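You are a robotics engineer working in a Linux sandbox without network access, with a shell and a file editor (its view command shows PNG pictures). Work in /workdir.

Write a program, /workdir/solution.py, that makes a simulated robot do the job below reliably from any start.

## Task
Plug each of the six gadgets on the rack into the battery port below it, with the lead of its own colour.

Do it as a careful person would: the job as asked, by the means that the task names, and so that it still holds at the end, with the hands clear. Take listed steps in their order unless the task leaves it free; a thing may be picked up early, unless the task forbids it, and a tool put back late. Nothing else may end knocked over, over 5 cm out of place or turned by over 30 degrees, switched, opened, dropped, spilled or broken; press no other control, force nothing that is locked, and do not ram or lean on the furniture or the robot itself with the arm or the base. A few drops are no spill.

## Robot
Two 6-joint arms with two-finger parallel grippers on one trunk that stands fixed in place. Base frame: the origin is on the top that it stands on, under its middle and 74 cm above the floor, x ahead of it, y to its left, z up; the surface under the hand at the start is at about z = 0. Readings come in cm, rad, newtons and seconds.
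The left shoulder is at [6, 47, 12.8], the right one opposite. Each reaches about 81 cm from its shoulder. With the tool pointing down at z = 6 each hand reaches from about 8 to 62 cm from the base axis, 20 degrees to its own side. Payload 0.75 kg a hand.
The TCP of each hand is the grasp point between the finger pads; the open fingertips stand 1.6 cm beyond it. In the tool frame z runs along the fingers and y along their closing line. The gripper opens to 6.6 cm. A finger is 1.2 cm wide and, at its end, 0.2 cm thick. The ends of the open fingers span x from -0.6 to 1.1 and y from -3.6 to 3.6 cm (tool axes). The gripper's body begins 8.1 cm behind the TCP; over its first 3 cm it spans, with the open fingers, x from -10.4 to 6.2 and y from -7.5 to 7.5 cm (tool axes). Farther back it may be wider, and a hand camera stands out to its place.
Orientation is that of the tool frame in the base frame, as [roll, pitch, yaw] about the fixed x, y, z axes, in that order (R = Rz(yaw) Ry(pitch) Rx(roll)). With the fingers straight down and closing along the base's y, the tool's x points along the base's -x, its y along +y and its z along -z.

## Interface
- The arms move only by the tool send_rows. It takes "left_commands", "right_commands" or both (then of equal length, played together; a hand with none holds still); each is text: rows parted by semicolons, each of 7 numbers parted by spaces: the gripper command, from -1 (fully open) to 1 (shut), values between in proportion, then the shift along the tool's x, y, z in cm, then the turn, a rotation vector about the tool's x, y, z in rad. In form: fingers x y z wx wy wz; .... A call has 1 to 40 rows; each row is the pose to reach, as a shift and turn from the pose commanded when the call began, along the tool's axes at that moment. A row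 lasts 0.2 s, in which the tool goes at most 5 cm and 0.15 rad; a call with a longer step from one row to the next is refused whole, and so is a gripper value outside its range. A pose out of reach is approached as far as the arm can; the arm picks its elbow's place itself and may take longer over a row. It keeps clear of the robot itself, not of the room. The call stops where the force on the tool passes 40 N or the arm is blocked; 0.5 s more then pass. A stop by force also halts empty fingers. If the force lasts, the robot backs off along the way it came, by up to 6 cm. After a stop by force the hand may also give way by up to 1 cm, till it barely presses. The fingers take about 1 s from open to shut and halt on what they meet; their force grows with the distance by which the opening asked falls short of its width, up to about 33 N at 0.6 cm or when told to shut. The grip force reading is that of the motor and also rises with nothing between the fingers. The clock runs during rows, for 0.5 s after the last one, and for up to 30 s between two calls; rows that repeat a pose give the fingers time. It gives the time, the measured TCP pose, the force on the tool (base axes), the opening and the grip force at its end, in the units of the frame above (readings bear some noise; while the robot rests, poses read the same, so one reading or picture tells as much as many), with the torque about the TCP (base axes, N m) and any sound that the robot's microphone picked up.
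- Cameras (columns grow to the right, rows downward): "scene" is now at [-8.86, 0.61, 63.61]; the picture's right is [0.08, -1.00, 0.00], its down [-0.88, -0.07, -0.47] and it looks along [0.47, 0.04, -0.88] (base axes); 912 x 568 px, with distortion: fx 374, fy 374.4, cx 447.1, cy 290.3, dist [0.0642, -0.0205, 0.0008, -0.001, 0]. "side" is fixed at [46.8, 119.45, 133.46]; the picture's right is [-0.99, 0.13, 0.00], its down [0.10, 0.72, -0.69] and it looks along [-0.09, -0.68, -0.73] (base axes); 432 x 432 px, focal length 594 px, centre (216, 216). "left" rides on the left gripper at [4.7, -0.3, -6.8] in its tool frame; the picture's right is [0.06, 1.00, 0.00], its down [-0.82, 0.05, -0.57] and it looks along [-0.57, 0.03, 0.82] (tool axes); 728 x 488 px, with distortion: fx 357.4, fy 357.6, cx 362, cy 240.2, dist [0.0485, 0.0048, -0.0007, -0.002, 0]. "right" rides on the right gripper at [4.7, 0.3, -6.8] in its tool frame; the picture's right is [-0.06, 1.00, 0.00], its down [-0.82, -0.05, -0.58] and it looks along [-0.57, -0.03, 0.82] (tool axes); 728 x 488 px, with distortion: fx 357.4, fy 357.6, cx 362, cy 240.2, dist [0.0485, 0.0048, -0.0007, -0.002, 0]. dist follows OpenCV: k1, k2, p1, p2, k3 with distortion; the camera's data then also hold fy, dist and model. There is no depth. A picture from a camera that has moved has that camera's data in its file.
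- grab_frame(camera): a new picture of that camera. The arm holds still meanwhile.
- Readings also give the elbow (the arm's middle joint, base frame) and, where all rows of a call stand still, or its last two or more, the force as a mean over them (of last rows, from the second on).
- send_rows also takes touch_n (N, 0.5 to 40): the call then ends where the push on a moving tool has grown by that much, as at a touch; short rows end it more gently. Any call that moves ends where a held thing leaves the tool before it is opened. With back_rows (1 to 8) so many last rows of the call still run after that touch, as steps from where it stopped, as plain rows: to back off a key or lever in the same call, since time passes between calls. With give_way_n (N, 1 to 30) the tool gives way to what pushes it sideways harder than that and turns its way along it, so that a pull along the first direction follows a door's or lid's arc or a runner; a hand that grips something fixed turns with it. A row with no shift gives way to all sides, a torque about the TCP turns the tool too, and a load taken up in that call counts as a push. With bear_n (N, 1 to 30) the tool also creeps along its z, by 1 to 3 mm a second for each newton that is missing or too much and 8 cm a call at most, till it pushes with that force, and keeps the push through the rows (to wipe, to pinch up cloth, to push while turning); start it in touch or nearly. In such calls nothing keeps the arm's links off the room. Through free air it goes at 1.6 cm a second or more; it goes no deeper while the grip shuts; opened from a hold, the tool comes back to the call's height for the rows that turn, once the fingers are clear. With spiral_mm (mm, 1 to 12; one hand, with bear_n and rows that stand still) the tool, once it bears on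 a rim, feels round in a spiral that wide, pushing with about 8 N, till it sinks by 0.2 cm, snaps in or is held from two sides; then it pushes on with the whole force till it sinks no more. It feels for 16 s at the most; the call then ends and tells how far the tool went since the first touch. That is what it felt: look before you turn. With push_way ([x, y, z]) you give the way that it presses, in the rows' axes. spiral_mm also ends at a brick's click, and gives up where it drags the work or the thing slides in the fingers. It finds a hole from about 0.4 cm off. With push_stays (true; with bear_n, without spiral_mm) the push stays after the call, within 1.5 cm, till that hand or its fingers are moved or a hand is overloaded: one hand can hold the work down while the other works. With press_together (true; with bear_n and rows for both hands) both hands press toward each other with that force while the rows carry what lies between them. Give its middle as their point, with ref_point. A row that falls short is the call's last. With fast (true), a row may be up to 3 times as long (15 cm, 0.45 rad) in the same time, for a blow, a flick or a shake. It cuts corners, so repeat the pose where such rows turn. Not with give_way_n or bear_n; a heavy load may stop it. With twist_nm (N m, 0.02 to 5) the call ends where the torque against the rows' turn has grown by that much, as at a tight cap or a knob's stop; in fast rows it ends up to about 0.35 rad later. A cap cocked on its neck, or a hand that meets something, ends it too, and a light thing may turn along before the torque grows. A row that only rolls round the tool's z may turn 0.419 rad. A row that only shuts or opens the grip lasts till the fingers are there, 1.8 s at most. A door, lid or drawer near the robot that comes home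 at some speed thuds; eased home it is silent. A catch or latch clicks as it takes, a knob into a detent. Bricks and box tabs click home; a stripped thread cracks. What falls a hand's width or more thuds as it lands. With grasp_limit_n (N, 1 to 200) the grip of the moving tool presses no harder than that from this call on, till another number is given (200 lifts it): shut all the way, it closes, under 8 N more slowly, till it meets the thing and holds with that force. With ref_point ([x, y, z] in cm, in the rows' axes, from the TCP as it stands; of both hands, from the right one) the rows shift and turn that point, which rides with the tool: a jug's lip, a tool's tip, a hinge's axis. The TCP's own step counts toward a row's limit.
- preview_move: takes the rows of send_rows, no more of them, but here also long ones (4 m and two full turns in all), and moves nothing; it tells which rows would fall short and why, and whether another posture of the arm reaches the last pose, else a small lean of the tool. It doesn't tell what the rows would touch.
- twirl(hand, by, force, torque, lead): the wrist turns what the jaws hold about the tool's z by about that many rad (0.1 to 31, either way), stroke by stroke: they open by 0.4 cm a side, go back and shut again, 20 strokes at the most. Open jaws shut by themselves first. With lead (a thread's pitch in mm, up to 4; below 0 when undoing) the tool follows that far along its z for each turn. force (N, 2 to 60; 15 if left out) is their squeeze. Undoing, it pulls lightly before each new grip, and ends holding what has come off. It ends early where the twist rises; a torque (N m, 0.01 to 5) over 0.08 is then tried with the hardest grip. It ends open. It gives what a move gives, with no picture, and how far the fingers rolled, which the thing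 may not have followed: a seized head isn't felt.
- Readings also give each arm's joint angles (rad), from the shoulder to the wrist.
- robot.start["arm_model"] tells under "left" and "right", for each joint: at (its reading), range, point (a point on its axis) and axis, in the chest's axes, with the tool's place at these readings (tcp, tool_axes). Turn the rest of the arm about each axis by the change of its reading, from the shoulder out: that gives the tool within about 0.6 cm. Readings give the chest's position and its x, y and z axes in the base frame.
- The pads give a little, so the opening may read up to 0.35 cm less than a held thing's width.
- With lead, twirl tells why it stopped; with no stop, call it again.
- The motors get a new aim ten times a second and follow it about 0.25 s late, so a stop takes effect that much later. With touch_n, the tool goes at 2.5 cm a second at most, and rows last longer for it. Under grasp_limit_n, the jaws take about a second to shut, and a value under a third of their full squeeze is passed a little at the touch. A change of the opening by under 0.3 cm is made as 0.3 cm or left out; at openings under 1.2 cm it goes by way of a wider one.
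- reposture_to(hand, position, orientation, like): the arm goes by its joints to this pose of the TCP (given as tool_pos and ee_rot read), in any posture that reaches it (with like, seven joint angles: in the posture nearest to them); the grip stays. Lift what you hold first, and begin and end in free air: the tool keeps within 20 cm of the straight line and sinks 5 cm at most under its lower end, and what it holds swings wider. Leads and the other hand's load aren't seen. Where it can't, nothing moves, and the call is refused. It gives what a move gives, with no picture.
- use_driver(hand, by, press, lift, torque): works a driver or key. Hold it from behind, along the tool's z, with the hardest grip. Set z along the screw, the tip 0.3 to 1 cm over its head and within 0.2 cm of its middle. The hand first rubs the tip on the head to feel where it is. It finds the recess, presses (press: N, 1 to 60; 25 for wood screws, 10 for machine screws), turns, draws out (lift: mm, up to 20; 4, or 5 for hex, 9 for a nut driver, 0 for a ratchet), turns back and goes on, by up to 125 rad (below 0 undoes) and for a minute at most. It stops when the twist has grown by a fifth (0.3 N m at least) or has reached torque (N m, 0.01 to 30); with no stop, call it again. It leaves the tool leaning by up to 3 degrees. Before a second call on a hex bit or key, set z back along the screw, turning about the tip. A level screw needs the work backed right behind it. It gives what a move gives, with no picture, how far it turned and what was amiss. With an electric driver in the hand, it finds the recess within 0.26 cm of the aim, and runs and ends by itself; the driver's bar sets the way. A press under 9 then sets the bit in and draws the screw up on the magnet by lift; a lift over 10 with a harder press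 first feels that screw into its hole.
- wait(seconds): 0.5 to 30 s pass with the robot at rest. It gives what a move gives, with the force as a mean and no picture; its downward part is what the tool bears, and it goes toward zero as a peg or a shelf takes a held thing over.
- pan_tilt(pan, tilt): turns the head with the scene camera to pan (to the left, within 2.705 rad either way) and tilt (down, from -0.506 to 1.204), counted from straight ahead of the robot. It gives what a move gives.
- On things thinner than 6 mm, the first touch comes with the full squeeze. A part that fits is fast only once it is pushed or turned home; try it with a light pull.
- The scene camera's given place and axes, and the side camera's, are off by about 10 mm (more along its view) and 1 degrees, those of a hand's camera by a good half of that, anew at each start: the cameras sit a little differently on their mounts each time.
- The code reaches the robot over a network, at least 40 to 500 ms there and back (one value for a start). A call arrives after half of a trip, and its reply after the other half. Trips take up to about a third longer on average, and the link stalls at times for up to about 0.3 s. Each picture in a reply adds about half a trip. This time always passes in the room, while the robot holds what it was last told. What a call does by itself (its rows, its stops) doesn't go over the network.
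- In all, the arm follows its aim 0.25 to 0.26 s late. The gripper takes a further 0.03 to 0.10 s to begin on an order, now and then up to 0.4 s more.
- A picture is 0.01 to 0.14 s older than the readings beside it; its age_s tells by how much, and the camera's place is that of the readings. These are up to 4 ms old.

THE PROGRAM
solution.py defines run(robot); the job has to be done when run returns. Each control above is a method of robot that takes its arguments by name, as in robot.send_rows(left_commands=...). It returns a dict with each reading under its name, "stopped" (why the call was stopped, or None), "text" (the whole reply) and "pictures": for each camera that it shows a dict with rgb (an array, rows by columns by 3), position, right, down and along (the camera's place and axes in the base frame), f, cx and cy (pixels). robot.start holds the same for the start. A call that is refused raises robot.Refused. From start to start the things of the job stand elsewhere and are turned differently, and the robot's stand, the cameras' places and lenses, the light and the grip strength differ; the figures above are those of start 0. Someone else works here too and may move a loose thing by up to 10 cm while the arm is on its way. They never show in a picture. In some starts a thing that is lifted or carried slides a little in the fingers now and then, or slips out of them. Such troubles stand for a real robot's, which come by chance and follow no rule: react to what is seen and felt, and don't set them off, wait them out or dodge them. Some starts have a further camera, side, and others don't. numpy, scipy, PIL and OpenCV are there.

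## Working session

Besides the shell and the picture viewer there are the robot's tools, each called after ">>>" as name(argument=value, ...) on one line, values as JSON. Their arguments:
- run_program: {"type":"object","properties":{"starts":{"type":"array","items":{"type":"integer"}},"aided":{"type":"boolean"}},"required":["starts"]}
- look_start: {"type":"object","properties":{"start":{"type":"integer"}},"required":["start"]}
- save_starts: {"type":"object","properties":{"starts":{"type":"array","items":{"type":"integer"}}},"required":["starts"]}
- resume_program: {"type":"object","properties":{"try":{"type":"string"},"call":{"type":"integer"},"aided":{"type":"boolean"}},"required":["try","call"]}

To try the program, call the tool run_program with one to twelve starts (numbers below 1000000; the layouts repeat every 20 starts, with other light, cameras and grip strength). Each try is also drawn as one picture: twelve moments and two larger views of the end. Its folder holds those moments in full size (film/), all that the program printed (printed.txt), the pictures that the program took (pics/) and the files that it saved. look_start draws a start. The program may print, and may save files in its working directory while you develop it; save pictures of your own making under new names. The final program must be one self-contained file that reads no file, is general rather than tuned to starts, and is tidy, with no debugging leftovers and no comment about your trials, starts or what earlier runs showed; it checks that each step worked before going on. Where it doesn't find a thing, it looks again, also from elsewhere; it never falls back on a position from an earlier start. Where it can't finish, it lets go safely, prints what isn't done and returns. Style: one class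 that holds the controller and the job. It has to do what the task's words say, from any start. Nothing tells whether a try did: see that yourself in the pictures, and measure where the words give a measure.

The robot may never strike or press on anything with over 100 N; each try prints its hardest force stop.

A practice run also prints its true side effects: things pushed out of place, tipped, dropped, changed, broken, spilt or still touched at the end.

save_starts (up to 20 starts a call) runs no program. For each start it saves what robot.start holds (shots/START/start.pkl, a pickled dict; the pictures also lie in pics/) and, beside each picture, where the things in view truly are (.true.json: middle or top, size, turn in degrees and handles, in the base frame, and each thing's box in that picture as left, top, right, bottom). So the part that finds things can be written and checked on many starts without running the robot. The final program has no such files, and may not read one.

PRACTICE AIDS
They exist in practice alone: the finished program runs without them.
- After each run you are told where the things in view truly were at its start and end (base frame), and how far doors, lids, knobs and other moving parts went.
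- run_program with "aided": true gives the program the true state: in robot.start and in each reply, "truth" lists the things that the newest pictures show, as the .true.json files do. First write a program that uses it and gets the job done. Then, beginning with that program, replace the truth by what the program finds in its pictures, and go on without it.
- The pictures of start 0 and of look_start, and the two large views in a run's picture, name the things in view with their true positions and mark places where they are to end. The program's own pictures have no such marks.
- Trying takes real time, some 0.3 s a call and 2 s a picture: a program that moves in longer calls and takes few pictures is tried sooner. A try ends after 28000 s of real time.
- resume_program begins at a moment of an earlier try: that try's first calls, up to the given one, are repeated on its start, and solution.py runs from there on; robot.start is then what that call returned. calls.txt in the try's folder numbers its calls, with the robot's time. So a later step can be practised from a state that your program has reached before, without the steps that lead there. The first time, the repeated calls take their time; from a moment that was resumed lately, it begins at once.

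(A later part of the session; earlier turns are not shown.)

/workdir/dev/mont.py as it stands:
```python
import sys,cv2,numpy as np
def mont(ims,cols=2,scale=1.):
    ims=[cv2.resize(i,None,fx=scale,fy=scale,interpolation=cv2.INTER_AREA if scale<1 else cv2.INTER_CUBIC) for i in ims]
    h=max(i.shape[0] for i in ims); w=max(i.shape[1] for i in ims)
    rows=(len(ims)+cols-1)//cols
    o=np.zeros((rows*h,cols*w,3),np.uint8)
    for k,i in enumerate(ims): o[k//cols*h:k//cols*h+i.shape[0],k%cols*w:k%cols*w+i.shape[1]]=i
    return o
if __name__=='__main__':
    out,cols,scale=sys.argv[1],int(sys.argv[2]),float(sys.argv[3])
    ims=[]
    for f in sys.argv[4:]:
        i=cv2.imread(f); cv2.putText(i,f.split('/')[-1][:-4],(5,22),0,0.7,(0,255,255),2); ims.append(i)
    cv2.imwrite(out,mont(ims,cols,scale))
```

```bash
cd /workdir && cat src/c_job.py | sed -n 330,720p
```

```text
    def arms_for(self, colour):
        """Both arms, first the one that is better placed for a gadget's ports."""
        aside = carry(self.rack, BATTERY_PORTS[colour])[1]
        return sorted(self.arms, key=lambda arm: (self.serves(arm, colour), aside * arm.side), reverse=True)

    def among_leads(self, plug):
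        """Whether a plug lies where the fingers might hook a lead that is plugged in at both ends."""
        return any(-14 < plug[0, 3] < 0 and -9 < plug[1, 3] - BATTERY_PORTS[colour][1] < 2.5
                   for colour, kind in self.plugged if kind != 'wide')

    def fetch(self, colour, kind, wary=False):
        """Finds a plug and takes it up; if wary, only where all is plain and clear. Gives the arm that holds it."""
        def guesses():
            if (colour, kind) in self.expected:
                self.overview()
                yield self.expected.pop((colour, kind))
            self.park(*self.arms)
            yield from self.candidates(self.overview(), colour)
            yield pose(BATTERY_PORTS[colour] - (9, 0, 2))
            if (colour, 'wide') not in self.plugged:
                yield from (pose((11, (RACK_HALF_WIDTH + 12) * arm.side, 1)) for arm in self.arms)

        for guess in guesses():
            for arm in (arm for arm in self.arms_for(colour) if self.reaches(arm, guess[:3, 3])):
                self.park(self.other(arm))
                plug = self.hover(arm, colour, kind, guess)
                if plug is None:
                    break
                if wary and kind == 'wide' and self.among_leads(plug):
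                    raise RuntimeError('it lies among the plugged leads')
                if self.joints(arm, self.grasp_pose(plug)) is not None:
                    self.pick(arm, colour, kind, plug, wary)
                    return arm
        raise RuntimeError('it is not to be seen within reach')

    def hover(self, arm, colour, kind, guess):
        """Looks down on a place. Gives the pose of the plug if it lies there, or sticks in its port close by."""
        arm.opening = FULL_OPENING
        x, y = guess[:2, 3]
        y = np.copysign(max(abs(y), (RACK_HALF_WIDTH + 4) * (x > 0)), y)
        goal = hand_pose((x, y, 12.5), 0, -0.1) @ pose((1.5, 0, 0))
        self.move(arm, moved(goal, (0, 0, 3)), goal)
        self.resync(arm)
        view = self.look(arm)
        fits = [(None, 0.55), fit_stuck(view, colour, kind)]
        rivals = {'wide', GADGET_PLUGS[colour]} - {kind} if (colour, 'wide') not in self.plugged else ()
        for found in spot_plugs(view, colour, (*guess[:2, 3], rest_height(guess)), (12, 12), 5):
            plug, share = fit_plug(view, colour, kind, found.pose, LYING_SPREAD)
            if all(share > fit_outline(view, colour, rival, found.pose, LYING_SPREAD)[1] for rival in rivals):
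                fits.append((plug, share))
        return max(fits, key=lambda fit: fit[1])[0]

    def pick(self, arm, colour, kind, plug, wary):
        """Takes hold of a plug after a second look from close by, and again if the grip proves too shallow."""
        opening = arm.opening = BODIES[kind][1] + 1.1
        self.move(arm, *(self.grasp_pose(plug) @ pose((0, 0, -back)) for back in (9, 2)), speed=8)
        view, at_port = self.look(arm), norm(plug[:3, 3] - port_of(colour, kind) + STUCK_OUT) < 1
        plug, share = fit_stuck(view, colour, kind) if at_port else fit_plug(view, colour, kind, plug, LYING_SPREAD)
        if share < 0.55:
            raise RuntimeError('it has moved')
        grasp = self.grasp_pose(plug)
        for _ in range(2):
            self.move(arm, moved(grasp, (0, 0, 0.5)), speed=2.5, touch_n=22)
            if arm.held:
                self.set_fingers(arm, opening)
            self.move(arm, grasp, speed=2, touch_n=22)
            self.set_fingers(arm, 0)
            seen = inv(self.tool(arm)) @ plug
            arm.held = SimpleNamespace(end=(colour, kind), colour=colour, kind=kind, at_port=at_port, source=grasp,
                                       pose=pose(seen[:3, 3] * (1, 0, 1), (0, np.arctan2(-seen[2, 0], seen[0, 0]), 0)))
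            if abs(arm.width + PAD_GIVE - BODIES[kind][1] - 0.03) > 0.15:
                raise RuntimeError(f'the fingers shut to {arm.width} cm on it')
            if at_port:
                return
            self.move(arm, self.tool(arm) @ pose((0, 0, -3)), speed=6)
            if not self.check_held(arm, self.look(arm)) and wary:
                raise RuntimeError('it does not show plainly in the fingers')
            lack = arm.held.pose[2, 3] + GRIP_DEPTH - PINCH[2]
            if lack < 0.35:
                return
            grasp = moved(grasp, (0, 0, -min(lack, 0.5) * 0.7))

    def check_held(self, arm, view):
        """Measures how the plug sits in the fingers; tells whether it shows there. It must not have slid far."""
        def fit(pitch, spread, spans):
            start = tool @ held.pose @ pose(rotvec=(0, pitch, 0))
            seen, share = fit_outline(view, *held.end, start, spread, spans, by_brightness=held.colour == 'white')
            return inv(tool) @ seen, share

        held, tool = arm.held, self.tool(arm)
        kept = fit(0, HELD_SPREAD, (0.25, 0.12))
        slid = max(fit(0, HELD_SPREAD, (0.6, 0.3, 0.12)),
                   *(fit(pitch, SLID_SPREAD, (0.3, 0.12, 0.12)) for pitch in (0, -0.35, -0.7)), key=lambda one: one[1])
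        turned = abs(twist(inv(held.pose) @ slid[0])[4]) > 0.25
        seen, share = slid if slid[1] > kept[1] + (0.05 if turned else 0.13) else kept
        if share > 0.6:
            held.pose = seen
        back, _, down = held.pose[:3, 3] - PINCH
        if arm.width < 0.8 or back > 0.6 or down > 0.4 or not -0.03 < np.arcsin(held.pose[2, 0]) < 0.55:
            raise RuntimeError('it has slid in the fingers')
        return share > 0.6

    def let_go(self, arm):
        """Frees the fingers from what they hold or bear on, and takes them up and away."""
        if arm.held:
            self.set_fingers(arm, 2.8)
        if arm.on_rack:
            self.press(arm, self.tool(arm))
        arm.held, arm.on_rack, arm.bracing, here = None, False, False, self.tool(arm)
        if here[2, 3] < 14:
            self.move(arm, here @ pose((-0.3, 0, -2)), here @ pose((-0.3, 0, here[2, 3] - 16)), speed=10)

    # ------------------------------------------------------------------------------------------------ carrying

    def holding(self, arm, xyz):
        """Tool pose that puts the held plug level at a point, facing the rack."""
        return pose(xyz) @ inv(arm.held.pose)

    def lift_lead(self, arm):
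        """Lifts the whole lead by the held plug, and takes it back to before the rack."""
        x, y, _ = carry(self.tool(arm), arm.held.pose[:3, 3])
        self.move(arm, self.tool(arm) @ pose((0, 0, -7)), self.holding(arm, (x - 5, y, CARRY_HEIGHT)),
                  self.holding(arm, (min(x - 5, -5), y, CARRY_HEIGHT)), speed=12, calm=True)

    def lay_lead(self, arm, xyz):
        """Takes the held plug to a point so that its hanging lead comes to lie behind it in a U, the way it curls."""
        (x, y, z), curl = xyz, 1 if arm.held.kind == 'wide' else -1
        start, bend = y - 2.5 * curl, y + 1.5 * curl
        self.move(arm, self.holding(arm, (x, start, CARRY_HEIGHT)), speed=12, calm=True)
        points = (x, start, 31), (x - 6, start, 23), (x - 7, bend, 10), (x - 5, bend, z + 1.5), xyz
        self.move(arm, *(self.holding(arm, point) for point in points), speed=9, calm=True)

    def meeting_place(self, colour):
        """The place before the rack, nearest to a gadget's ports, at which both hands reach a plug."""
        spots = [np.array([-6, y, 0.9]) for y in np.arange(-25, 25)
                 if all(self.reaches(arm, (-6, y - 2 * arm.side, 1)) for arm in self.arms)]
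        if not spots:
            raise RuntimeError('no place before the rack is in reach of both hands')
        return min(spots, key=lambda spot: abs(spot[1] - BATTERY_PORTS[colour][1]))

    def free_place(self, arm):
        """Where to lay the held lead: before its ports if this hand works there, or else within the other's reach."""
        if self.serves(arm, arm.held.colour):
            return np.array([-6, BATTERY_PORTS[arm.held.colour][1] + 2, 0.9])
        return self.meeting_place(arm.held.colour)

    @staticmethod
    def on_edge(arm):
        """Whether the fingers hold the plug by its flat faces, as they do if it stood on its edge."""
        return abs(arm.width + PAD_GIVE - BODIES[arm.held.kind][2]) < 0.06

    def tip_over(self, arm, spot):
        """Gives the point at which to let go of the held plug so that it comes to lie flat near a spot.

        To turn a plug from its edge onto its face, the hand leans far to its own side, and so has to stay higher.
        """
        if not self.on_edge(arm):
            return spot
        arm.held.pose = arm.held.pose @ pose(rotvec=(1.1 * arm.side, 0, 0))
        return spot + (-3, 0, 6)

    def lay_out(self, arm):
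        """Lays the held lead down before the rack, to be taken up from there."""
        spot = self.tip_over(arm, self.free_place(arm))
        self.lift_lead(arm)
        self.lay_lead(arm, spot)
        self.expected[arm.held.end] = pose(spot)
        self.let_go(arm)
        self.park(arm)

    # ------------------------------------------------------------------------------------------------ plugging

    def tip(self, arm):
        """Where the tip of the held plug is."""
        return carry(self.tool(arm) @ arm.held.pose, (BODIES[arm.held.kind][0] / 2 + TIP_LENGTHS[arm.held.kind], 0, 0))

    def tip_at(self, arm, xyz):
        """Tool pose that puts the tip of the held plug at a point."""
        return self.holding(arm, np.subtract(xyz, (BODIES[arm.held.kind][0] / 2 + TIP_LENGTHS[arm.held.kind], 0, 0)))

    def hold_rack(self, arm, port):
        """Bears down on the battery, beside the leads and clear of the hand at the port, against that hand's push."""
        if not arm.on_rack or carry(self.tool(arm), PINCH)[0] < 1:
            free = [BATTERY_PORTS[colour][1] for colour in HUES if (colour, GADGET_PLUGS[colour]) not in self.plugged]
            free += list(np.convolve(PORT_Y, (0.5, 0.5), 'valid') - arm.side)
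            spot = np.array([2, min(free, key=lambda y: abs(y - port[1] - 17 * arm.side)), LEDGE_HEIGHT - 0.2])
            x, y, _ = spot - carry(inv(arm.rack), arm.chain.points[1])
            poses = [hand_pose(spot + (0, 0, tilt / 2), np.arctan2(y, x), tilt) @ pose(-PINCH)
                     for tilt in np.arange(0.3 if abs(spot[1] - port[1]) > 13 else 0.6, 1, 0.15)]
            goal = next((one for one in poses if self.joints(arm, moved(one, (0, 0, 4))) is not None), poses[-1])
            self.let_go(arm)
            self.resync(arm)
            arm.opening, arm.on_rack = 0.3, True
            self.move(arm, goal @ pose((0, 0, -14)), moved(goal, (0, 0, 1.5)))
            self.move(arm, goal, speed=2.5)
        arm.bracing = True
        for force in (HOLD_DOWN, HOLD_BACK):
            self.press(arm, self.tool(arm), force)

    def insert(self, arm):
        """Plugs in the held plug, which stands before its port. Where it misses the mouth, it is tried close by."""
        held, helper = arm.held, self.other(arm)
        held.at_port = True
        self.expected[held.end] = pose(port_of(*held.end) - (4, 0, 0))
        for count, (y, z) in enumerate(SEARCH):
            self.overview()
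            view = self.look(arm)
            if not self.check_held(arm, view) and count:
                raise RuntimeError('it has turned in the fingers')
            port = port_of(*held.end)
            if self.tip(arm)[0] < port[0] - 0.5:
                port = sight_port(view, port) + (0, y, z - AIM_BELOW[held.kind])
                self.set_on(arm, port)
            gave_way = self.push_home(arm, port)
            if held.end in self.plugged:
                return
            if helper.bracing:
                self.press(helper, self.tool(helper), HOLD_DOWN)
                helper.bracing = False
            self.move(arm, self.tip_at(arm, port - (2.6, 0, 0)), speed=2.5, touch_n=22)
            if gave_way:
                raise RuntimeError('it or the rack gives way')
            self.resync(arm)
        raise RuntimeError('it does not go in')

    def set_on(self, arm, port):
        """Sets the tip of the held plug on the port, anew if the soft arm arrives off its middle."""
        trim = np.zeros(2)
        self.move(arm, self.tip_at(arm, port - (1.1, 0, 0)), speed=3)
        for tolerance in (0.09, 0.11, 0.13, 0.16):
            for depth in (-0.6, -0.25, 0.05):
                self.move(arm, self.tip_at(arm, port + (depth, *trim)), speed=3)
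                off = (self.tip(arm) - port)[1:]
                trim -= off * 0.35
            if np.abs(off).max() < tolerance:
                break

    def push_home(self, arm, port):
        """Pushes the held plug harder and harder, till it snaps in or proves to be off the mouth.

        Tells whether the hand went on farther than the plug can go.
        """
        length, helper = TIP_LENGTHS[arm.held.kind], self.other(arm)
        off, depths = self.tip(arm) - port, []
        for force, rock in PUSHES:
            if force > np.interp(abs(port[1]), *UNHELD_PUSH) and not helper.bracing:
                self.hold_rack(helper, port)
            if arm.held.end not in self.plugged:
                goal = pose(port, (0, -rock, 0)) @ self.tip_at(arm, (max(off[0], 0) + 0.25, *off[1:] / 2))
                self.press(arm, goal, (force, 0, 0))
            off = self.tip(arm) - port
            depths.append(off[0])
            missed = force >= 15 and off[0] < min(0.2 + length / 6, depths[0] + 0.07)
            if arm.held.end in self.plugged or missed or off[0] > length + 0.5:
                break
        self.press(arm, self.tool(arm))
        return off[0] > length + 0.5

    def connect(self, colour, kind, wary):
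        """Plugs in one end of a lead."""
        arm = self.fetch(colour, kind, wary)
        if kind == 'wide' and not arm.held.at_port and not self.serves(arm, colour):
            self.lay_out(arm)
            arm = self.fetch(colour, kind)
        if kind == 'wide' and not arm.held.at_port:
            self.lift_lead(arm)
            self.lay_lead(arm, BATTERY_PORTS[colour] - (4.5, 0, 0))
            self.expected[colour, GADGET_PLUGS[colour]] = pose(BATTERY_PORTS[colour] + LOOSE_END)
        elif not arm.held.at_port:
            self.move(arm, moved(self.tool(arm), (0, 0, 5)), self.holding(arm, GADGET_PORTS[colour] - (9, 0, -1)),
                      self.holding(arm, GADGET_PORTS[colour] - (4.8, 0, 0)), speed=8)
        self.insert(arm)
        self.let_go(self.other(arm))
        self.park(self.other(arm))
        self.let_go(arm)

    def put_down(self, arm):
        """Takes the held plug, unless it sticks fast in its port, to a place from which it can be taken up again."""
        held, (x, y, z) = arm.held, self.tip(arm)
        if held.at_port and x > port_of(*held.end)[0] - 0.5:
            x -= 2.5
            self.move(arm, self.tip_at(arm, (x, y, z)), speed=2.5, touch_n=22)
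        if (held.colour, 'wide') in self.plugged:
            back = self.tip_at(arm, (min(x, -6), y, max(z, 3)))
            spot = self.tip_over(arm, BATTERY_PORTS[held.colour] + LOOSE_END + (0, 0, 1))
            self.move(arm, back, self.holding(arm, spot), speed=8)
        elif not held.at_port and self.on_edge(arm):
            self.lay_out(arm)
        elif not held.at_port and norm(gap(self.tool(arm), held.source)[:3]) < 8:
            self.move(arm, moved(held.source, (0, 0, 0.3)), speed=5)
        elif z > 12:
            self.lay_lead(arm, self.free_place(arm))
        elif x < 0:
            self.move(arm, self.holding(arm, (-6, y, z)), self.holding(arm, (-6, y, 1.2)), speed=6)

    def recover(self):
        """After a step has failed, puts down what a hand holds and takes both hands up."""
        for arm in sorted(self.arms, key=lambda arm: not arm.on_rack):
            if arm.held and arm.width > 0.8 and arm.held.end not in self.plugged:
                with suppress(*self.troubles):
                    self.put_down(arm)
            for _ in range(2):
                with suppress(*self.troubles):
                    self.let_go(arm)

    def plan(self):
        """The ends in their order.

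        A plugged lead sags to the right, so the work goes from right to left. A lead that has to change hands to the
        right of its own ports does so first, while the table is free there.
        """
        view, left = self.overview(), self.arms[0]
        early = [(colour, 'wide') for colour in HUES if self.meeting_place(colour)[1] < BATTERY_PORTS[colour][1] - 2
                 and not self.reaches(left, *(guess[:3, 3] for guess in self.candidates(view, colour)[:1]))]
        return early + [(colour, kind) for colour in reversed(HUES) for kind in ('wide', GADGET_PLUGS[colour])]

    def untangle(self, colour):
        """Lays a lead out anew by its gadget's plug, if both its ends are loose."""
        self.park(*self.arms)
        view = self.overview()
        if not any(shows_plugged(self.head.view, view, colour, kind) for kind in ('wide', GADGET_PLUGS[colour])):
            self.lay_out(self.fetch(colour, GADGET_PLUGS[colour]))

    def draw_out(self, colour):
        """Hooks the loop of a lead that is plugged into the battery alone, and draws its loose end off the rack."""
        self.park(*self.arms)
        port, arm = BATTERY_PORTS[colour], self.arms_for(colour)[0]
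        self.expected[colour, GADGET_PLUGS[colour]] = pose(port + LOOSE_END)
        if any(found.score > 0.6 for found in spot_plugs(self.overview(), colour, port + LOOSE_END, (5, 6))):
            return
        farthest = max(-22, TRUNK_CLEARANCE - carry(self.rack, port)[0])
        start, end = (hand_pose((x, port[1] - 3, 0.05), 0, tilt) @ pose(-PINCH)
                      for x, tilt in ((-7, PICK_TILT), (farthest, -0.3)))
        arm.opening = 0.3
        self.move(arm, moved(start, (0, 0, 15)), moved(start, (0, 0, 1.5)), speed=10)
        self.move(arm, start, end, speed=2.5, touch_n=22)
        self.move(arm, moved(end, (2.5, 0, 1)), moved(end, (5, 0, 14)), speed=8)

    def work_on(self, colour, kind):
        """Tries a few times to plug in one end, if it is its turn; the later tries are bolder."""
        for count in range(5):
            if (colour, kind) in self.plugged or kind != 'wide' and (colour, 'wide') not in self.plugged:
                return
            try:
                if count in (2, 4) and (colour, kind) not in self.expected:
                    (self.untangle if kind == 'wide' else self.draw_out)(colour)
                self.connect(colour, kind, wary=count < 2)
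            except self.troubles as trouble:
                print(f'{colour} {kind} plug: {trouble}')
                self.recover()

    def run(self):
        try:
            self.take_bearings()
            ends = self.plan()
            for _ in range(3):
                for end in ends:
                    self.work_on(*end)
                self.park(*self.arms)
                view = self.overview()
                self.plugged = {end for end in self.plugged if shows_plugged(self.head.view, view, *end)}
                if self.plugged == set(ends):
                    break
        except self.troubles as trouble:
            print(f'Cannot go on: {trouble}')
        missing = [f'{colour} {kind} plug' for colour in HUES for kind in ('wide', GADGET_PLUGS[colour])
                   if (colour, kind) not in self.plugged]
        print('Not plugged in: ' + ', '.join(missing) if missing else 'All six gadgets are plugged in.')


def run(robot):
    LeadPlugger(robot).run()
```

```bash
cd /workdir && cat src/a_geo.py src/b_see.py src/b_rack.py; ls; ls tries | tail -20; cat dev/inject5.py; cat dev/build.py
```

```text
"""Connects six gadgets on a rack to the battery ports below them, each with the lead of its own colour.

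Lengths are in cm. The rack frame has its origin on the table under the middle of the battery's face, with x into
the rack, y to the left and z up. A plug's frame sits in the middle of its body, with x toward its tip and z across
its flat sides.
"""
import re
from contextlib import suppress
from itertools import product
from types import SimpleNamespace

import cv2
import numpy as np
from scipy.spatial.transform import Rotation

inv = np.linalg.inv
norm = np.linalg.norm
#CONSTANTS


# ---------------------------------------------------------------------------------------------------- geometry

def pose(xyz=(0, 0, 0), rotvec=(0, 0, 0)):
    """4 x 4 pose from a position and a rotation vector."""
    out = np.eye(4)
    out[:3, :3] = cv2.Rodrigues(np.array(rotvec, float))[0]
    out[:3, 3] = xyz
    return out


def twist(frame):
    """Position and rotation vector of a pose, as six numbers."""
    return np.r_[frame[:3, 3], Rotation.from_matrix(frame[:3, :3]).as_rotvec()]


def gap(start, end):
    """Shift and turn, in the outer axes, that lead from one pose to another."""
    return np.r_[end[:3, 3] - start[:3, 3], twist(end @ inv(start))[3:]]


def moved(frame, shift=(0, 0, 0), turn=(0, 0, 0)):
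    """The pose shifted, and turned about its own origin, in the outer axes."""
    out = pose(rotvec=turn) @ frame
    out[:3, 3] = frame[:3, 3] + shift
    return out


def carry(frame, points):
    return np.asarray(points, float) @ frame[:3, :3].T + frame[:3, 3]


def heading(frame):
    return np.arctan2(frame[1, 0], frame[0, 0])


def hand_pose(xyz, yaw=0.0, tilt=0.0):
    """Tool pose with the fingers down and the camera behind them; tilt swings the fingers forward."""
    return pose(xyz, (0, 0, yaw)) @ pose(rotvec=(0, np.pi - tilt, 0))


def solve(misfit, x, spread, tolerances=(30, 10, 4, 2, 2)):
    """Robust Gauss-Newton fit of x, which is expected to lie within spread of zero."""
    x = np.array(x, float)
    prior = np.diag(1 / np.square(spread))
    for tolerance in tolerances:
        r = misfit(x)
        slope = np.stack([(misfit(x + step) - r).ravel() / 1e-5 for step in np.eye(len(x)) * 1e-5], 1)
        weight = np.repeat(1 / (1 + np.mean(r.reshape(len(r), -1) ** 2, 1) / tolerance ** 2), r.size // len(r))
        x -= np.linalg.solve(slope.T * weight @ slope + prior, slope.T @ (weight * r.ravel()) + prior @ x)
    return x


# -------------------------------------------------------------------------------------------------- kinematics

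def make_chain(model, chest):
    """The six moving joints of an arm, in the base frame."""
    joints = [i for i, (low, high) in enumerate(model['range']) if high > low]
    at, limits, points, axes = (np.array(model[key], float)[joints] for key in ('at', 'range', 'point', 'axis'))
    tool = pose(np.add(model['tcp'], chest), Rotation.from_matrix(np.transpose(model['tool_axes'])).as_rotvec())
    return SimpleNamespace(joints=joints, at=at, limits=limits, points=points + chest, tool=tool,
                           axes=axes / norm(axes, axis=1, keepdims=True))


def forward(chain, q, with_jacobian=False):
    frame, axes, points = np.eye(4), [], []
    for axis, point, angle in zip(chain.axes, chain.points, q - chain.at):
        axes.append(frame[:3, :3] @ axis)
        points.append(carry(frame, point))
        step = pose(rotvec=axis * angle)
        step[:3, 3] = point - step[:3, :3] @ point
        frame = frame @ step
    tool = frame @ chain.tool
    return (tool, np.c_[np.cross(axes, tool[:3, 3] - points), axes].T) if with_jacobian else tool


def inverse(chain, goal, q):
    """Joint angles near q that give the pose; None where there are none."""
    for _ in range(40):
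        tool, jacobian = forward(chain, q, True)
        step = np.linalg.lstsq(jacobian, gap(tool, goal), rcond=None)[0]
        q = q + step / max(1, np.abs(step).max() / 0.3)
        if np.abs(step).max() < 1e-4:
            return q
    return None


def softness(chain, q):
    """What has to be added to the joints' aims against gravity, and what more either way against friction."""
    sag = SAG * forward(chain, q, True)[1][2]
    return sag, FRICTION + LOAD_FRICTION * np.abs(sag)


# ----------------------------------------------------------------------------------------------------- cameras

def make_view(picture):
    axes = np.c_[picture['right'], picture['down'], picture['along']]
    given = pose(picture['position'], Rotation.from_matrix(axes).as_rotvec())
    return SimpleNamespace(rgb=np.ascontiguousarray(picture['rgb'], np.float32), given=given, pose=given, wood=WOOD,
                           f=np.array([picture['f'], picture.get('fy', picture['f'])]),
                           centre=np.array([picture['cx'], picture['cy']]),
                           dist=np.array(picture.get('dist', np.zeros(5)), float))


def project(view, points, camera=None):
    """Pixels of points, given in the frame in which the camera has its pose."""
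    q = carry(inv(view.pose if camera is None else camera), points)
    x, y = np.moveaxis(np.clip(q[..., :2] / np.maximum(q[..., 2:], 1e-3), -1.6, 1.6), -1, 0)
    k1, k2, p1, p2, k3 = view.dist
    r = x * x + y * y
    s = 1 + r * (k1 + r * (k2 + r * k3))
    return np.stack([x * s + 2 * p1 * x * y + p2 * (r + 2 * x * x),
                     y * s + 2 * p2 * x * y + p1 * (r + 2 * y * y)], -1) * view.f + view.centre


def sample(image, pixels):
    """Image values at a 2-D array of pixels; zero outside the picture."""
    return cv2.remap(image, pixels.astype(np.float32), None, cv2.INTER_LINEAR)


def inside(view, pixels, margin=1):
    return np.all((pixels >= margin) & (pixels <= np.array(view.rgb.shape[1::-1]) - 1 - margin), -1)


def peak_offset(before, peak, after):
    return 0.5 * (before - after) / (before - 2 * peak + after - 1e-9)


def chroma(rgb):
    level = np.log(rgb + 15)
    return level[..., :2] - level[..., 1:]


def likeness(rgb, colour, wood):
    """How far colours lie on the way from that of the table (0) to the named one (1)."""
    way = HUES[colour] - WOOD
    off = (chroma(rgb) - wood) / (way @ way)
    along = off @ way
    return np.minimum(along, 3 - along) - np.abs(off @ (-way[1], way[0]))


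def colour_map(view, colour):
    """For each pixel, from 0 to 1, whether it shows the named colour."""
    rgb = cv2.GaussianBlur(view.rgb, (0, 0), 0.8)
    share = np.clip(likeness(rgb, colour, view.wood) * 4 - 1, 0, 1)
    if colour == 'white':
        share *= np.clip((rgb[..., 1] - 25) / 20, 0, 1)
    return share.astype(np.float32)


# ------------------------------------------------------------------------------------------------------- plugs

def rest_height(plug):
    """Height at which a plug is likely to lie: on a mat beside the rack, or else on the bare table."""
    return 1.2 if abs(plug[1, 3]) > RACK_HALF_WIDTH + 1 else 0.6


def spot_plugs(view, colour, middle, reach, count=4):
    """Likely plugs of a colour that lie level, within reach (x, y) of a point and off the rack, best first."""
    cell = 0.2
    xs, ys = (np.arange(-r - 5, r + 5, cell) + m for r, m in zip(reach, middle))
    grid = np.stack(np.meshgrid(xs, ys, middle[2], indexing='ij'), -1)[:, :, 0]
    plan = sample(colour_map(view, colour), project(view, grid))
    x, y = np.mgrid[-22:23, -22:23] * cell
    yaws = np.arange(-18, 18) * np.pi / 18
    scores = []
    for yaw in yaws:
        along, across = x * np.cos(yaw) + y * np.sin(yaw), np.abs(y * np.cos(yaw) - x * np.sin(yaw))
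        body = (np.abs(along) < 1.3) * (across < 0.65) * (0.1 + across)
        sides = (np.abs(along) < 2.2) & (np.abs(across - 1.6) < 0.3)
        cord = (np.abs(along + 2.5) < 0.6) & (across < 0.3)
        ahead = (np.abs(along - 2.7) < 0.6) & (across < 0.5)
        kernel = body / body.sum() - sides / sides.sum() + 0.3 * (cord / cord.sum() - ahead / ahead.sum())
        scores.append(cv2.filter2D(plan, -1, kernel, borderType=cv2.BORDER_CONSTANT))
    best, which = np.max(scores, 0), np.argmax(scores, 0)
    best[np.any(np.abs(grid - middle)[..., :2] > reach, -1)] = 0
    sights = view.pose[:3, 3] - grid
    for rise, inset in ((0, 0.5), (4, 2), (8, 2)):
        passing = grid + sights * rise / sights[..., 2:]
        best[(passing[..., 0] > -3.5) & (np.abs(passing[..., 1]) < RACK_HALF_WIDTH - inset)] = 0
    found = []
    while len(found) < count and best.max() > 0.35:
        at = np.unravel_index(best.argmax(), best.shape)
        found.append(SimpleNamespace(pose=pose(grid[at], (0, 0, yaws[which[at]])), score=best[at]))
        best[norm(grid - grid[at], axis=-1) < 3.5] = 0
    return found


def plug_outline(size, eye, pale):
    """Points on the outline of a plug's body seen from the eye, with outward and lengthwise directions.

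    A pale body looks like its metal tip, so of its front only the shoulders are given.
    """
    half = np.array(size) / 2 - EDGE_RADIUS
    rows = []
    for axis, signs in product(range(3), product((-1, 1), repeat=2)):
        corner = np.insert(signs, axis, 0)
        if np.sum(corner * eye > half) != 1:
            continue
        way, pieces = np.eye(3)[axis], int(half[axis] / (0.13, 0.08, 0.13)[axis])
        for place in (np.arange(pieces) + 0.5) / pieces * 2 - 1:
            point = (corner + way * place) * half
            out = np.cross(way, point - eye)
            out *= np.sign(out @ corner) / norm(out)
            shoulder = pale and corner[0] > 0 and axis == 1
            if shoulder:
                point[1] = np.copysign(half[1] + 0.02, place)
            rows.append((point + out * EDGE_RADIUS, out, way * (0.3 if shoulder else 1)))
    points, outward, lengthwise = np.moveaxis(rows, 1, 0)
    sleeve = np.outer(-size[0] / 2 - np.arange(0, 2, 0.2), (1, 0, 0)) - eye
    sights = (points - eye) / norm(points - eye, axis=1, keepdims=True)
    free = norm(np.cross(sights[:, None], sleeve), axis=-1).min(1) > 0.4
    return points[free], outward[free], lengthwise[free]


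def plug_edges(view, colour, plug, outline, span, by_brightness=False):
    """How far outside each outline point the plug's colour ends, and how plainly.

    By brightness, any change counts: for a plug that stands against something of its own colour.
    """
    points, outward, lengthwise = (part[:, None, None] for part in outline)
    step, window = 0.01, 18
    offsets = np.arange(-round(span / step) - window, round(span / step) + window + 1) * step
    strips = points + outward * offsets[:, None] + lengthwise * np.linspace(-0.1, 0.1, 5)[:, None, None]
    pixels = project(view, carry(plug, strips))
    profile = sample(view.rgb, pixels.reshape(-1, len(offsets), 2)).reshape(*strips.shape).mean(1)
    profile = cv2.GaussianBlur(profile, (13, 1), 2)
    share = np.clip(likeness(profile, colour, view.wood) * 2, 0, 1)
    if colour == 'white':
        blue = profile[..., 2]
        share = np.clip(blue / max(1, np.percentile(blue[:, :window], 70)) * 1.4, 0, 1) * (1 + share) / 2
    total = np.cumsum(share, 1)
    drop = (2 * total[:, window:-window] - total[:, :-2 * window] - total[:, 2 * window:]) / window
    if by_brightness:
        ratio = (profile[:, window + 6:6 - window] + 15) / (profile[:, window - 6:-6 - window] + 15)
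        drop = np.maximum(drop, np.minimum(0.7, norm(np.log(ratio), axis=-1) * 2.4))
    change = norm(np.gradient(np.sqrt(profile + 15), axis=1), axis=-1)[:, window:-window]
    best = np.argmax(np.maximum(drop, 0) ** 2 * change, 1)
    plain = drop[np.arange(len(best)), best] * inside(view, pixels).all((1, 2))
    return offsets[window + best], plain


def fit_outline(view, colour, kind, start, spread, spans=(0.6, 0.3, 0.12), by_brightness=False):
    """Pose of a plug within the spread of the start pose, and the share of its outline that the picture bears out."""
    def placed(x):
        return start @ pose(x[:3], x[3:])

    def misfit(x):
        return np.sum((project(view, carry(placed(x), points)) - seen) * normals, 1) / 0.03

    x = np.zeros(6)
    for span in spans:
        plug = placed(x)
        outline = plug_outline(BODIES[kind], carry(inv(plug), view.pose[:3, 3]), colour == 'white')
        offsets, plain = plug_edges(view, colour, plug, outline, span, by_brightness)
        points, outward, lengthwise, offsets = (part[plain > 0.2] for part in (*outline, offsets))
        if len(points) < 8:
            return start, 0.0
        edge = points + outward * offsets[:, None]
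        seen, out, along = (project(view, carry(plug, edge + 0.01 * way)) for way in (0, outward, lengthwise))
        normals = (along - seen)[:, ::-1] * (1, -1)
        normals *= 0.01 / np.sum(normals * (out - seen), 1, keepdims=True)
        x = solve(misfit, x, spread, (span * 25, span * 12, span * 12))
    return placed(x), np.sum(1 / (1 + (misfit(x) / 2.5) ** 2)) / len(plain)


def fit_plug(view, colour, kind, start, spread):
    """Like fit_outline, but goes on from each result for as long as that fits plainly better."""
    best = fit_outline(view, colour, kind, start, spread)
    while 0.4 < best[1] < 0.9:
        again = fit_outline(view, colour, kind, best[0], spread)
        if again[1] < best[1] + 0.015 or again[0][2, 3] < 0.3:
            break
        best = again
    return best


# ------------------------------------------------------------------------------------------ rack and fingertips

def port_of(colour, kind):
    return (BATTERY_PORTS if kind == 'wide' else GADGET_PORTS)[colour]


def fit_stuck(view, colour, kind):
    """Like fit_outline, for a plug that may stick in its port. A gadget behind it hides most of its colour's edge."""
    start = pose(port_of(colour, kind) - STUCK_OUT)
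    plug, share = fit_outline(view, colour, kind, start, STUCK_SPREAD)
    if kind == 'wide' or share < 0.2:
        return plug, share
    plug, share = fit_outline(view, colour, kind, start, STUCK_SPREAD, by_brightness=True)
    return plug, share - 0.1


def face_grid(half_width, half_height):
    """Offsets from a point of the rack's front to the cells of an upright picture around it."""
    y, z = np.meshgrid(*(-np.arange(-half, half + 1) * FACE_CELL for half in (half_width, half_height)))
    return np.stack([0 * y, y, z], -1)


def make_marks():
    """The ports and numerals on the rack's front, each with a picture of how it looks."""
    def port(kind):
        half = np.array(PORT_SIZES[kind]) / 2
        offsets = np.abs(face_grid(*np.round((half + 0.27) / FACE_CELL))[..., 1:])
        outside = norm(offsets, axis=-1) - half[0] if kind == 'round' else np.max(offsets - half, -1)
        return np.clip(outside / FACE_CELL + 0.5, 0, 1).astype(np.float32)

    marks = []
    for colour, strokes in zip(HUES, NUMERALS):
        numeral = cv2.polylines(np.ones((111, 123), np.float32), [np.array(strokes) * (1, -1) + (61, 55)], False, 0, 16)
        marks += [SimpleNamespace(at=GADGET_PORTS[colour], look=port(GADGET_PLUGS[colour]), colour=colour),
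                  SimpleNamespace(at=BATTERY_PORTS[colour], look=port('wide'), colour=None),
                  SimpleNamespace(at=BATTERY_PORTS[colour] + (0, 0, NUMERAL_RISE), colour=None,
                                  look=cv2.resize(numeral, (41, 37), interpolation=cv2.INTER_AREA))]
    return marks


MARKS = make_marks()


def contrast_weights(colour):
    """Weights of red, green and blue that set a colour off from what is darker or greyer."""
    red_green, green_blue = HUES[colour]
    rgb = np.exp(np.float32([red_green + green_blue, green_blue, 0]))
    return rgb / rgb.mean() - np.float32(0.85)


def match_mark(view, mark, span):
    """The point, within span of a mark and in its plane, at which it shows best, and how well it matches there."""
    pixels = project(view, mark.at + np.diag((0, FACE_CELL, FACE_CELL)))
    far = span > 3
    if not inside(view, pixels[0], 5) or far and mark.colour in (None, 'white'):
        return mark.at, 0
    blur = 1 / np.maximum(norm(pixels[1:] - pixels[0], axis=1), 0.05)
    look = cv2.GaussianBlur(mark.look, (0, 0), blur[0], sigmaY=blur[1], borderType=cv2.BORDER_REPLICATE)
    k = int(span / FACE_CELL)
    face = sample(view.rgb, project(view, mark.at + face_grid(look.shape[1] // 2 + k, look.shape[0] // 2 + k)))
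    match = cv2.matchTemplate(face @ contrast_weights(mark.colour or 'white'), look, cv2.TM_CCOEFF_NORMED)
    if far:
        around = sample(colour_map(view, mark.colour), project(view, mark.at + face_grid(k, k)))
        match *= cv2.blur(around, (70, 30)) > 0.5
    i, j = np.unravel_index(match.argmax(), match.shape)
    if not (0 < i < 2 * k and 0 < j < 2 * k):
        return mark.at, 0
    shift = (0, j - k + peak_offset(*match[i, j - 1:j + 2]), i - k + peak_offset(*match[i - 1:i + 2, j]))
    return mark.at - np.array(shift) * FACE_CELL, match[i, j]


def sight_rack(view, spans, spread=(1.5, 1.5, 1.5, 0.07, 0.07, 0.07), least=0.75):
    """Corrects the view's pose by the rack's marks. Gives the marks that agree and their pixels."""
    def misfit(x):
        return (project(view, points, start @ pose(x[:3], x[3:])) - pixels) / 0.5

    start, x = view.pose, np.zeros(6)
    for span in spans:
        found = [(mark.at, *match_mark(view, mark, span)) for mark in MARKS]
        found = [(point, project(view, seen)) for point, seen, match in found if match > least]
        if not found:
            return np.zeros((0, 3)), np.zeros((0, 2))
        points, pixels = (np.array(part) for part in zip(*found))
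        x = solve(misfit, x, spread, (100, 30, 10, 4, 2, 2))
        view.pose = start @ pose(x[:3], x[3:])
    agree = norm(misfit(x), axis=1) < 4
    return points[agree], pixels[agree]


def sight_port(view, port):
    """Where a port shows from close by; where the picture is not plain, its place on the rack."""
    eye = view.pose[:3, 3]
    seen, match = match_mark(view, min(MARKS, key=lambda mark: norm(mark.at - port)), 0.6)
    if match < 0.7:
        return port
    height = np.clip(seen[2], port[2] - 0.1, port[2] + 0.05)
    return eye + (seen - eye) * (height - eye[2]) / (seen[2] - eye[2])


def search_table(score, start, stages):
    """The pose on the table, near the start (x, y, yaw), with the best score.

    The score is told how to place points at all poses of a stage, which is a count and a size of steps.
    """
    def place(points):
        x, y, z = np.transpose(points)
        cos, sin = np.cos(tries[:, 2:]), np.sin(tries[:, 2:])
        return np.stack([tries[:, :1] + cos * x - sin * y, tries[:, 1:2] + sin * x + cos * y, z + 0 * cos], -1)

    for counts, steps in stages:
        tries = start + np.array(list(product(*(range(-n, n + 1) for n in counts)))) * steps
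        start = tries[np.argmax(score(place))]
    return pose((*start[:2], 0), (0, 0, start[2]))


def spot_rack(view):
    """Rough pose of the rack in the base frame, from the row of coloured gadgets."""
    def score(place):
        return sum(sample(share, project(view, place(rows[:, :3]), view.given)) @ rows[:, 3] for rows, share in probes)

    probes = []
    for colour, (x, y, z) in GADGET_PORTS.items():
        if colour != 'white':
            half, top = 1.6 if colour == 'orange' else 2.8, 2 * z - 7.5
            rows = [(x + deep, y + off, top, 1) for deep in (0.3, 2.8, 5.3) for off in (-half, 0, half)]
            rows += [(x, y + off, 7.9, 1) for off in (-half, half)]
            rows += [(x, y + off, 6.7, -0.5) for off in (-half, 0, half)]
            rows += [(x + 1.3, y + off, top, -0.5) for off in (-half - 1.3, half + 1.3)]
            probes.append((np.array(rows), cv2.GaussianBlur(colour_map(view, colour), (0, 0), 1.5)))
    return search_table(score, (33, 0, 0), (((12, 16, 6), (1.5, 1.5, 0.06)), ((5, 5, 4), (0.3, 0.3, 0.015))))


def rack_shift(first, later, known):
    """How the rack has moved between two pictures from the same place, in its frame at the first.

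    The known shift is kept unless another one fits plainly better.
    """
    def score(place):
        return np.mean(1 / (1 + np.sum((sample(now, project(first, place(points))) - looks) ** 2, -1) / 0.08), 1)

    section = (0, 1.8), (0, 5), (1.5, LEDGE_HEIGHT), (3.7, 8), (5.5, 8.8), (10, 8.8), (15, 8.8)
    points = np.array([(x, y, z) for x, z in section for y in np.arange(-21, 21, 0.7)])
    shift = known
    for counts, step in (((9, 9, 6), 1.2), ((4, 4, 4), 0.4), ((4, 4, 4), 0.1)):
        then, now = (np.log(cv2.GaussianBlur(view.rgb, (0, 0), 1 + 2 * step) + 30) for view in (first, later))
        looks = sample(then, project(first, points[None]))
        shift = search_table(score, twist(shift)[[0, 1, 5]], [(counts, (step, step, step / 20))])
    new, old = score(lambda points: np.array([carry(shift, points), carry(known, points)]))
    return shift if new > max(0.45, old + 0.04) else known


def shows_plugged(first, later, colour, kind):
    """Whether the place where a plug stands out from its port, empty in the first picture, shows it in the later one.

    Glare takes the colour out of a plug, so the look of its gadget's top counts as well.
    """
    x, y, z = GADGET_PORTS[colour]
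    top = np.array([[(x + 1.2, y + off, 2 * z - 7.5) for off in (-1, 0, 1)]])
    body = port_of(colour, kind) + [[(out, off, 0.6) for out, off in product((-2.6, -2.3, -2), (-0.25, 0, 0.25))]]
    empty, now = (sample(view.rgb, project(view, body)) for view in (first, later))
    way = np.median(sample(later.rgb, project(later, top)), 1) - empty
    like_gadget = np.sum((now - empty) * way, -1) / np.sum(way ** 2 + 1, -1)
    coloured = sample(colour_map(later, colour), project(later, body)) * (colour != 'white')
    return np.mean((like_gadget > 0.4) | (coloured > 0.7)) > 0.6


def table_colour(view):
    """How the bare table before the rack looks to this camera."""
    pixels = project(view, np.stack(np.meshgrid(np.arange(-16, -2, 0.5), np.arange(-20, 20, 0.5), 0), -1)[:, :, 0])
    rgb = sample(cv2.blur(view.rgb, (5, 5)), pixels)[inside(view, pixels)]
    hues = chroma(rgb[(rgb[:, 1] > 60) & (rgb[:, 0] < 240)])
    hues = hues[norm(hues - WOOD, axis=1) < 0.25]
    return np.median(hues, 0) if len(hues) > 20 else WOOD


def spot_fingertips(views, mount):
    """Pixels of the two open fingertips, which alone stay sharp in the mean of several pictures."""
    def fine(image):
        return image - cv2.GaussianBlur(image, (0, 0), 5)

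    mean = np.log(np.mean([view.rgb.max(2) for view in views], 0) + 10)
    half, span, found = 40, 75, []
    for mirror in ((1, -1, 1), (1, 1, 1)):
        tip = project(views[0], FINGERTIP * mirror, mount)
        outline = (project(views[0], FINGER_OUTLINE * mirror, mount) - tip + half + 0.5) * 4 - 0.5
        look = cv2.fillPoly(np.ones((8 * half + 4,) * 2, np.float32), [np.round(outline).astype(np.int32)], 0)
        look = cv2.GaussianBlur(cv2.resize(look, None, fx=0.25, fy=0.25, interpolation=cv2.INTER_AREA), (0, 0), 1)
        patch = cv2.getRectSubPix(mean, (2 * (half + span) + 1,) * 2, tuple(np.round(tip)))
        match = cv2.matchTemplate(fine(patch), fine(look), cv2.TM_CCOEFF_NORMED)
        i, j = np.add(np.unravel_index(match[1:-1, 1:-1].argmax(), (2 * span - 1,) * 2), 1)
        if match[i, j] < 0.35:
            raise RuntimeError('a fingertip does not show in its camera')
        found.append(np.round(tip) - span + (j + peak_offset(*match[i, j - 1:j + 2]),
                                             i + peak_offset(*match[i - 1:i + 2, j])))
    return np.array(found)
dev
keep
pics
runs
shots
show_truth.py
solution.py
solution_v021.py
solution_v029.py
src
src_v015
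src_v016
src_v020
src_v021
src_v027
src_v029
start0
class Halfway(Logged):
    """first two gadget plugs of the three rightmost: truly let go at the port; the third: only a failed step"""
    done = None
    def push_home(self, arm, port):
        if self.done is None: self.done = set(); self.k = int(abs(self.robot.start['left_tool_pos'][1] * 100)) % 3
        i = (list(HUES).index(arm.held.colour) + self.k) % 3
        if (arm.held.kind != 'wide' and i < 2 or arm.held.end == ('blue', 'wide')) and arm.held.end not in self.done:
            self.done.add(arm.held.end); off = self.tip(arm) - port
            self.press(arm, pose(port) @ self.tip_at(arm, (max(off[0], 0) + 0.25, *off[1:] / 2)), (4, 0, 0)); self.press(arm, self.tool(arm))
            if arm.held.end not in self.plugged:
                if i == 0 and arm.held.kind != 'wide': self.let_go(arm); raise RuntimeError('LET GO')
                raise RuntimeError('HALT')
        return super().push_home(arm, port)
def run(robot):
    global J
    J = Halfway(robot)
    try: J.run()
    finally: J.save()
import sys,os
def source(*extra):
    d='/workdir/src/'
    s=open(d+'a_geo.py').read().replace('#CONSTANTS\n',open(d+'consts.py').read())
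    for f in ('b_see.py','b_rack.py','c_job.py'):
        if os.path.exists(d+f): s+=open(d+f).read()
    for f in extra: s+='\n\n'+open(f).read()
    return s
if __name__=='__main__':
    open('/workdir/solution.py','w').write(source(*sys.argv[1:])); compile(source(*sys.argv[1:]),'solution.py','exec')ls: cannot access 'tries': No such file or directory
```

```bash
cd /workdir && ls runs | tail -6; for d in runs/040*; do echo == $d; ls $d | head; grep -E "plug:|Not plugged|All six" $d/printed.txt | head -40; done
```

```text
039_start5239
039_start88008
040_start296
040_start3003
040_start315
040_start88008
== runs/040_start296
calls.txt
film
film.png
log.pkl
pics
printed.txt
solution.py
296 yellow round plug: HALT
327 yellow round plug: it is not to be seen within reach
339 yellow round plug: stopped in row 9 (right hand): the force on the tool passed its limit at 50 N (the readings are from after the 
359 yellow round plug: it is not to be seen within reach
371 yellow round plug: stopped in row 10 (right hand): the force on the tool passed its limit at 47 N (the readings are from after the
526 green narrow plug: LET GO
538 green narrow plug: it is not to be seen within reach
556 green narrow plug: stopped in row 28 (right hand): the force on the tool changed by as much as was asked; the commanded pose now l
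574 green narrow plug: it has moved
614 green narrow plug: the fingers shut to 0.0 cm on it
777 blue wide plug: HALT
921 blue narrow plug: HALT
992 blue narrow plug: it or the rack gives way
1025 blue narrow plug: it has slid in the fingers
1075 blue narrow plug: it has slid in the fingers
1107 blue narrow plug: it has slid in the fingers
1143 red narrow plug: LET GO
1154 red narrow plug: it is not to be seen within reach
1188 red narrow plug: the fingers shut to 0.0 cm on it
1208 red narrow plug: the fingers shut to 0.0 cm on it
1230 red narrow plug: the left hand has not arrived
1492 yellow round plug: it has moved
1511 yellow round plug: it is not to be seen within reach
1523 yellow round plug: it has moved
1571 yellow round plug: it or the rack gives way
1608 yellow round plug: it has moved
1631 green narrow plug: the fingers shut to 1.6 cm on it
1663 green narrow plug: the fingers shut to 1.6 cm on it
1685 green narrow plug: the fingers shut to 0.0 cm on it
1707 green narrow plug: it has slid in the fingers
1742 green narrow plug: the fingers shut to 0.0 cm on it
1784 blue narrow plug: it or the rack gives way
1829 blue narrow plug: it or the rack gives way
1881 blue narrow plug: it or the rack gives way
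1926 blue narrow plug: it or the rack gives way
1970 blue narrow plug: it or the rack gives way
1989 red narrow plug: stopped in row 4 (left hand): the held thing left the tool; the commanded pose is now the measured one
2053 yellow round plug: it has moved
2068 yellow round plug: it has moved
2099 yellow round plug: stopped in row 6 (right hand): the force on the tool passed its limit at 49 N (the readings are from after the 
== runs/040_start3003
calls.txt
film
film.png
log.pkl
pics
printed.txt
solution.py
323 yellow round plug: HALT
594 green narrow plug: LET GO
609 green narrow plug: it is not to be seen within reach
640 green narrow plug: it has moved
656 green narrow plug: it has moved
907 blue wide plug: HALT
1022 blue narrow plug: HALT
1155 red narrow plug: LET GO
1174 red narrow plug: it has moved
1194 red narrow plug: the left hand has not arrived
1465 green wide plug: it is not to be seen within reach
1491 green wide plug: it is not to be seen within reach
1518 green wide plug: it is not to be seen within reach
1544 green wide plug: it is not to be seen within reach
1571 green wide plug: it is not to be seen within reach
1597 green wide plug: it is not to be seen within reach
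1622 green wide plug: it is not to be seen within reach
1649 green wide plug: it is not to be seen within reach
1674 green wide plug: it is not to be seen within reach
1701 green wide plug: it is not to be seen within reach
1706 Not plugged in: green wide plug
== runs/040_start315
calls.txt
film
film.png
log.pkl
pics
printed.txt
solution.py
82 yellow wide plug: it is not to be seen within reach
351 green narrow plug: HALT
404 green narrow plug: it or the rack gives way
432 green narrow plug: stopped in row 5 (right hand): the force on the tool changed by as much as was asked; the commanded pose now li
462 green narrow plug: stopped in row 4 (right hand): the force on the tool passed its limit at 50 N (the readings are from after the 
492 green narrow plug: stopped in row 4 (right hand): the force on the tool passed its limit at 48 N (the readings are from after the 
584 white narrow plug: LET GO
588 white narrow plug: it has moved
617 white narrow plug: the left hand cannot reach [-1.2 -3.   9.6]
640 white narrow plug: the left hand cannot reach [-1.2 -3.   9.5]
655 white narrow plug: it has moved
741 blue wide plug: HALT
979 red narrow plug: HALT
1042 red narrow plug: it or the rack gives way
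1073 red narrow plug: it has slid in the fingers
1102 red narrow plug: the fingers shut to 0.0 cm on it
1146 red narrow plug: it or the rack gives way
1254 orange round plug: LET GO
1276 orange round plug: it has moved
1293 orange round plug: stopped in row 7 (left hand): the force on the tool changed by as much as was asked; the commanded pose now lie
1310 orange round plug: the fingers shut to 0.14 cm on it
1350 orange round plug: the fingers shut to 0.18 cm on it
1407 green narrow plug: it or the rack gives way
1430 green narrow plug: it has moved
1448 green narrow plug: it has moved
1468 green narrow plug: it has moved
1487 green narrow plug: it has moved
1506 white narrow plug: it is not to be seen within reach
1522 white narrow plug: it is not to be seen within reach
1544 white narrow plug: it is not to be seen within reach
1559 white narrow plug: it is not to be seen within reach
1582 white narrow plug: it is not to be seen within reach
1616 red wide plug: it is not to be seen within reach
1640 red wide plug: it is not to be seen within reach
1684 red wide plug: the left hand has not arrived
1758 red wide plug: it or the rack gives way
1791 red wide plug: it is not to be seen within reach
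1803 orange round plug: it is not to be seen within reach
1816 orange round plug: it is not to be seen within reach
1829 orange round plug: stopped in row 7 (left hand): the force on the tool changed by as much as was asked; the commanded pose now lie
== runs/040_start88008
calls.txt
film
film.png
log.pkl
pics
printed.txt
solution.py
278 yellow round plug: HALT
342 yellow round plug: it or the rack gives way
359 yellow round plug: it has moved
379 yellow round plug: it is not to be seen within reach
394 yellow round plug: stopped in row 4 (right hand): the force on the tool passed its limit at 46 N (the readings are from after the 
457 green wide plug: the fingers shut to 1.09 cm on it
586 green narrow plug: LET GO
765 blue wide plug: HALT
850 blue narrow plug: HALT
920 blue narrow plug: it or the rack gives way
953 blue narrow plug: it has slid in the fingers
986 blue narrow plug: the fingers shut to 1.69 cm on it
1018 blue narrow plug: it has slid in the fingers
1063 red narrow plug: LET GO
1068 red narrow plug: it has moved
1089 red narrow plug: stopped in row 35 (left hand): the force on the tool changed by as much as was asked; the commanded pose now lies
1166 red narrow plug: it or the rack gives way
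1194 red narrow plug: it is not to be seen within reach
1354 yellow round plug: it is not to be seen within reach
1367 yellow round plug: it has moved
1395 yellow round plug: the fingers shut to 0.26 cm on it
1417 yellow round plug: it is not to be seen within reach
1443 yellow round plug: it is not to be seen within reach
1462 blue narrow plug: it has moved
1489 blue narrow plug: it has moved
1530 blue narrow plug: it has moved
1559 blue narrow plug: it has moved
1596 blue narrow plug: it has moved
1662 red narrow plug: it or the rack gives way
1702 red narrow plug: it has slid in the fingers
1728 red narrow plug: it is not to be seen within reach
1746 red narrow plug: it is not to be seen within reach
1774 red narrow plug: it is not to be seen within reach
1794 yellow round plug: it is not to be seen within reach
1813 yellow round plug: it is not to be seen within reach
1839 yellow round plug: it is not to be seen within reach
1858 yellow round plug: it is not to be seen within reach
1884 yellow round plug: it is not to be seen within reach
1905 blue narrow plug: it has moved
1929 blue narrow plug: stopped in row 5 (left hand): the force on the tool changed by as much as was asked; the commanded pose now lies
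```

```bash
cd /workdir && python3 dev/ends.py '040*'; cat dev/ends.py; cat dev/ed.py
```

```text
import sys,glob,os,cv2
sys.path.insert(0,'/workdir/dev')
from mont import mont
ims=[]
for d in sorted(glob.glob('/workdir/runs/'+sys.argv[1])):
    fs=sorted([f for f in glob.glob(d+'/pics/*scene*') if f[-3:] in('png','jpg')],key=lambda f:int(os.path.basename(f).split('_')[0]))
    im=cv2.resize(cv2.imread(fs[-1])[165:410,280:700],None,fx=1.45,fy=1.45,interpolation=cv2.INTER_CUBIC)
    cv2.putText(im,os.path.basename(d),(3,18),0,.6,(0,255,255),1); ims.append(im)
cv2.imwrite('/workdir/pics/ends.png',mont(ims,3,1))
def sub(f,a,b):
    f='/workdir/src/'+f if '/' not in f else f
    s=open(f).read(); assert s.count(a)==1,(f,a[:60],s.count(a)); open(f,'w').write(s.replace(a,b))
def between(f,a,b,new):
    f='/workdir/src/'+f if '/' not in f else f
    s=open(f).read(); assert s.count(a)==1,(a,s.count(a)); i=s.index(a); k=s.index(b,i+1) if b else len(s); open(f,'w').write(s[:i]+new+s[k:])
```

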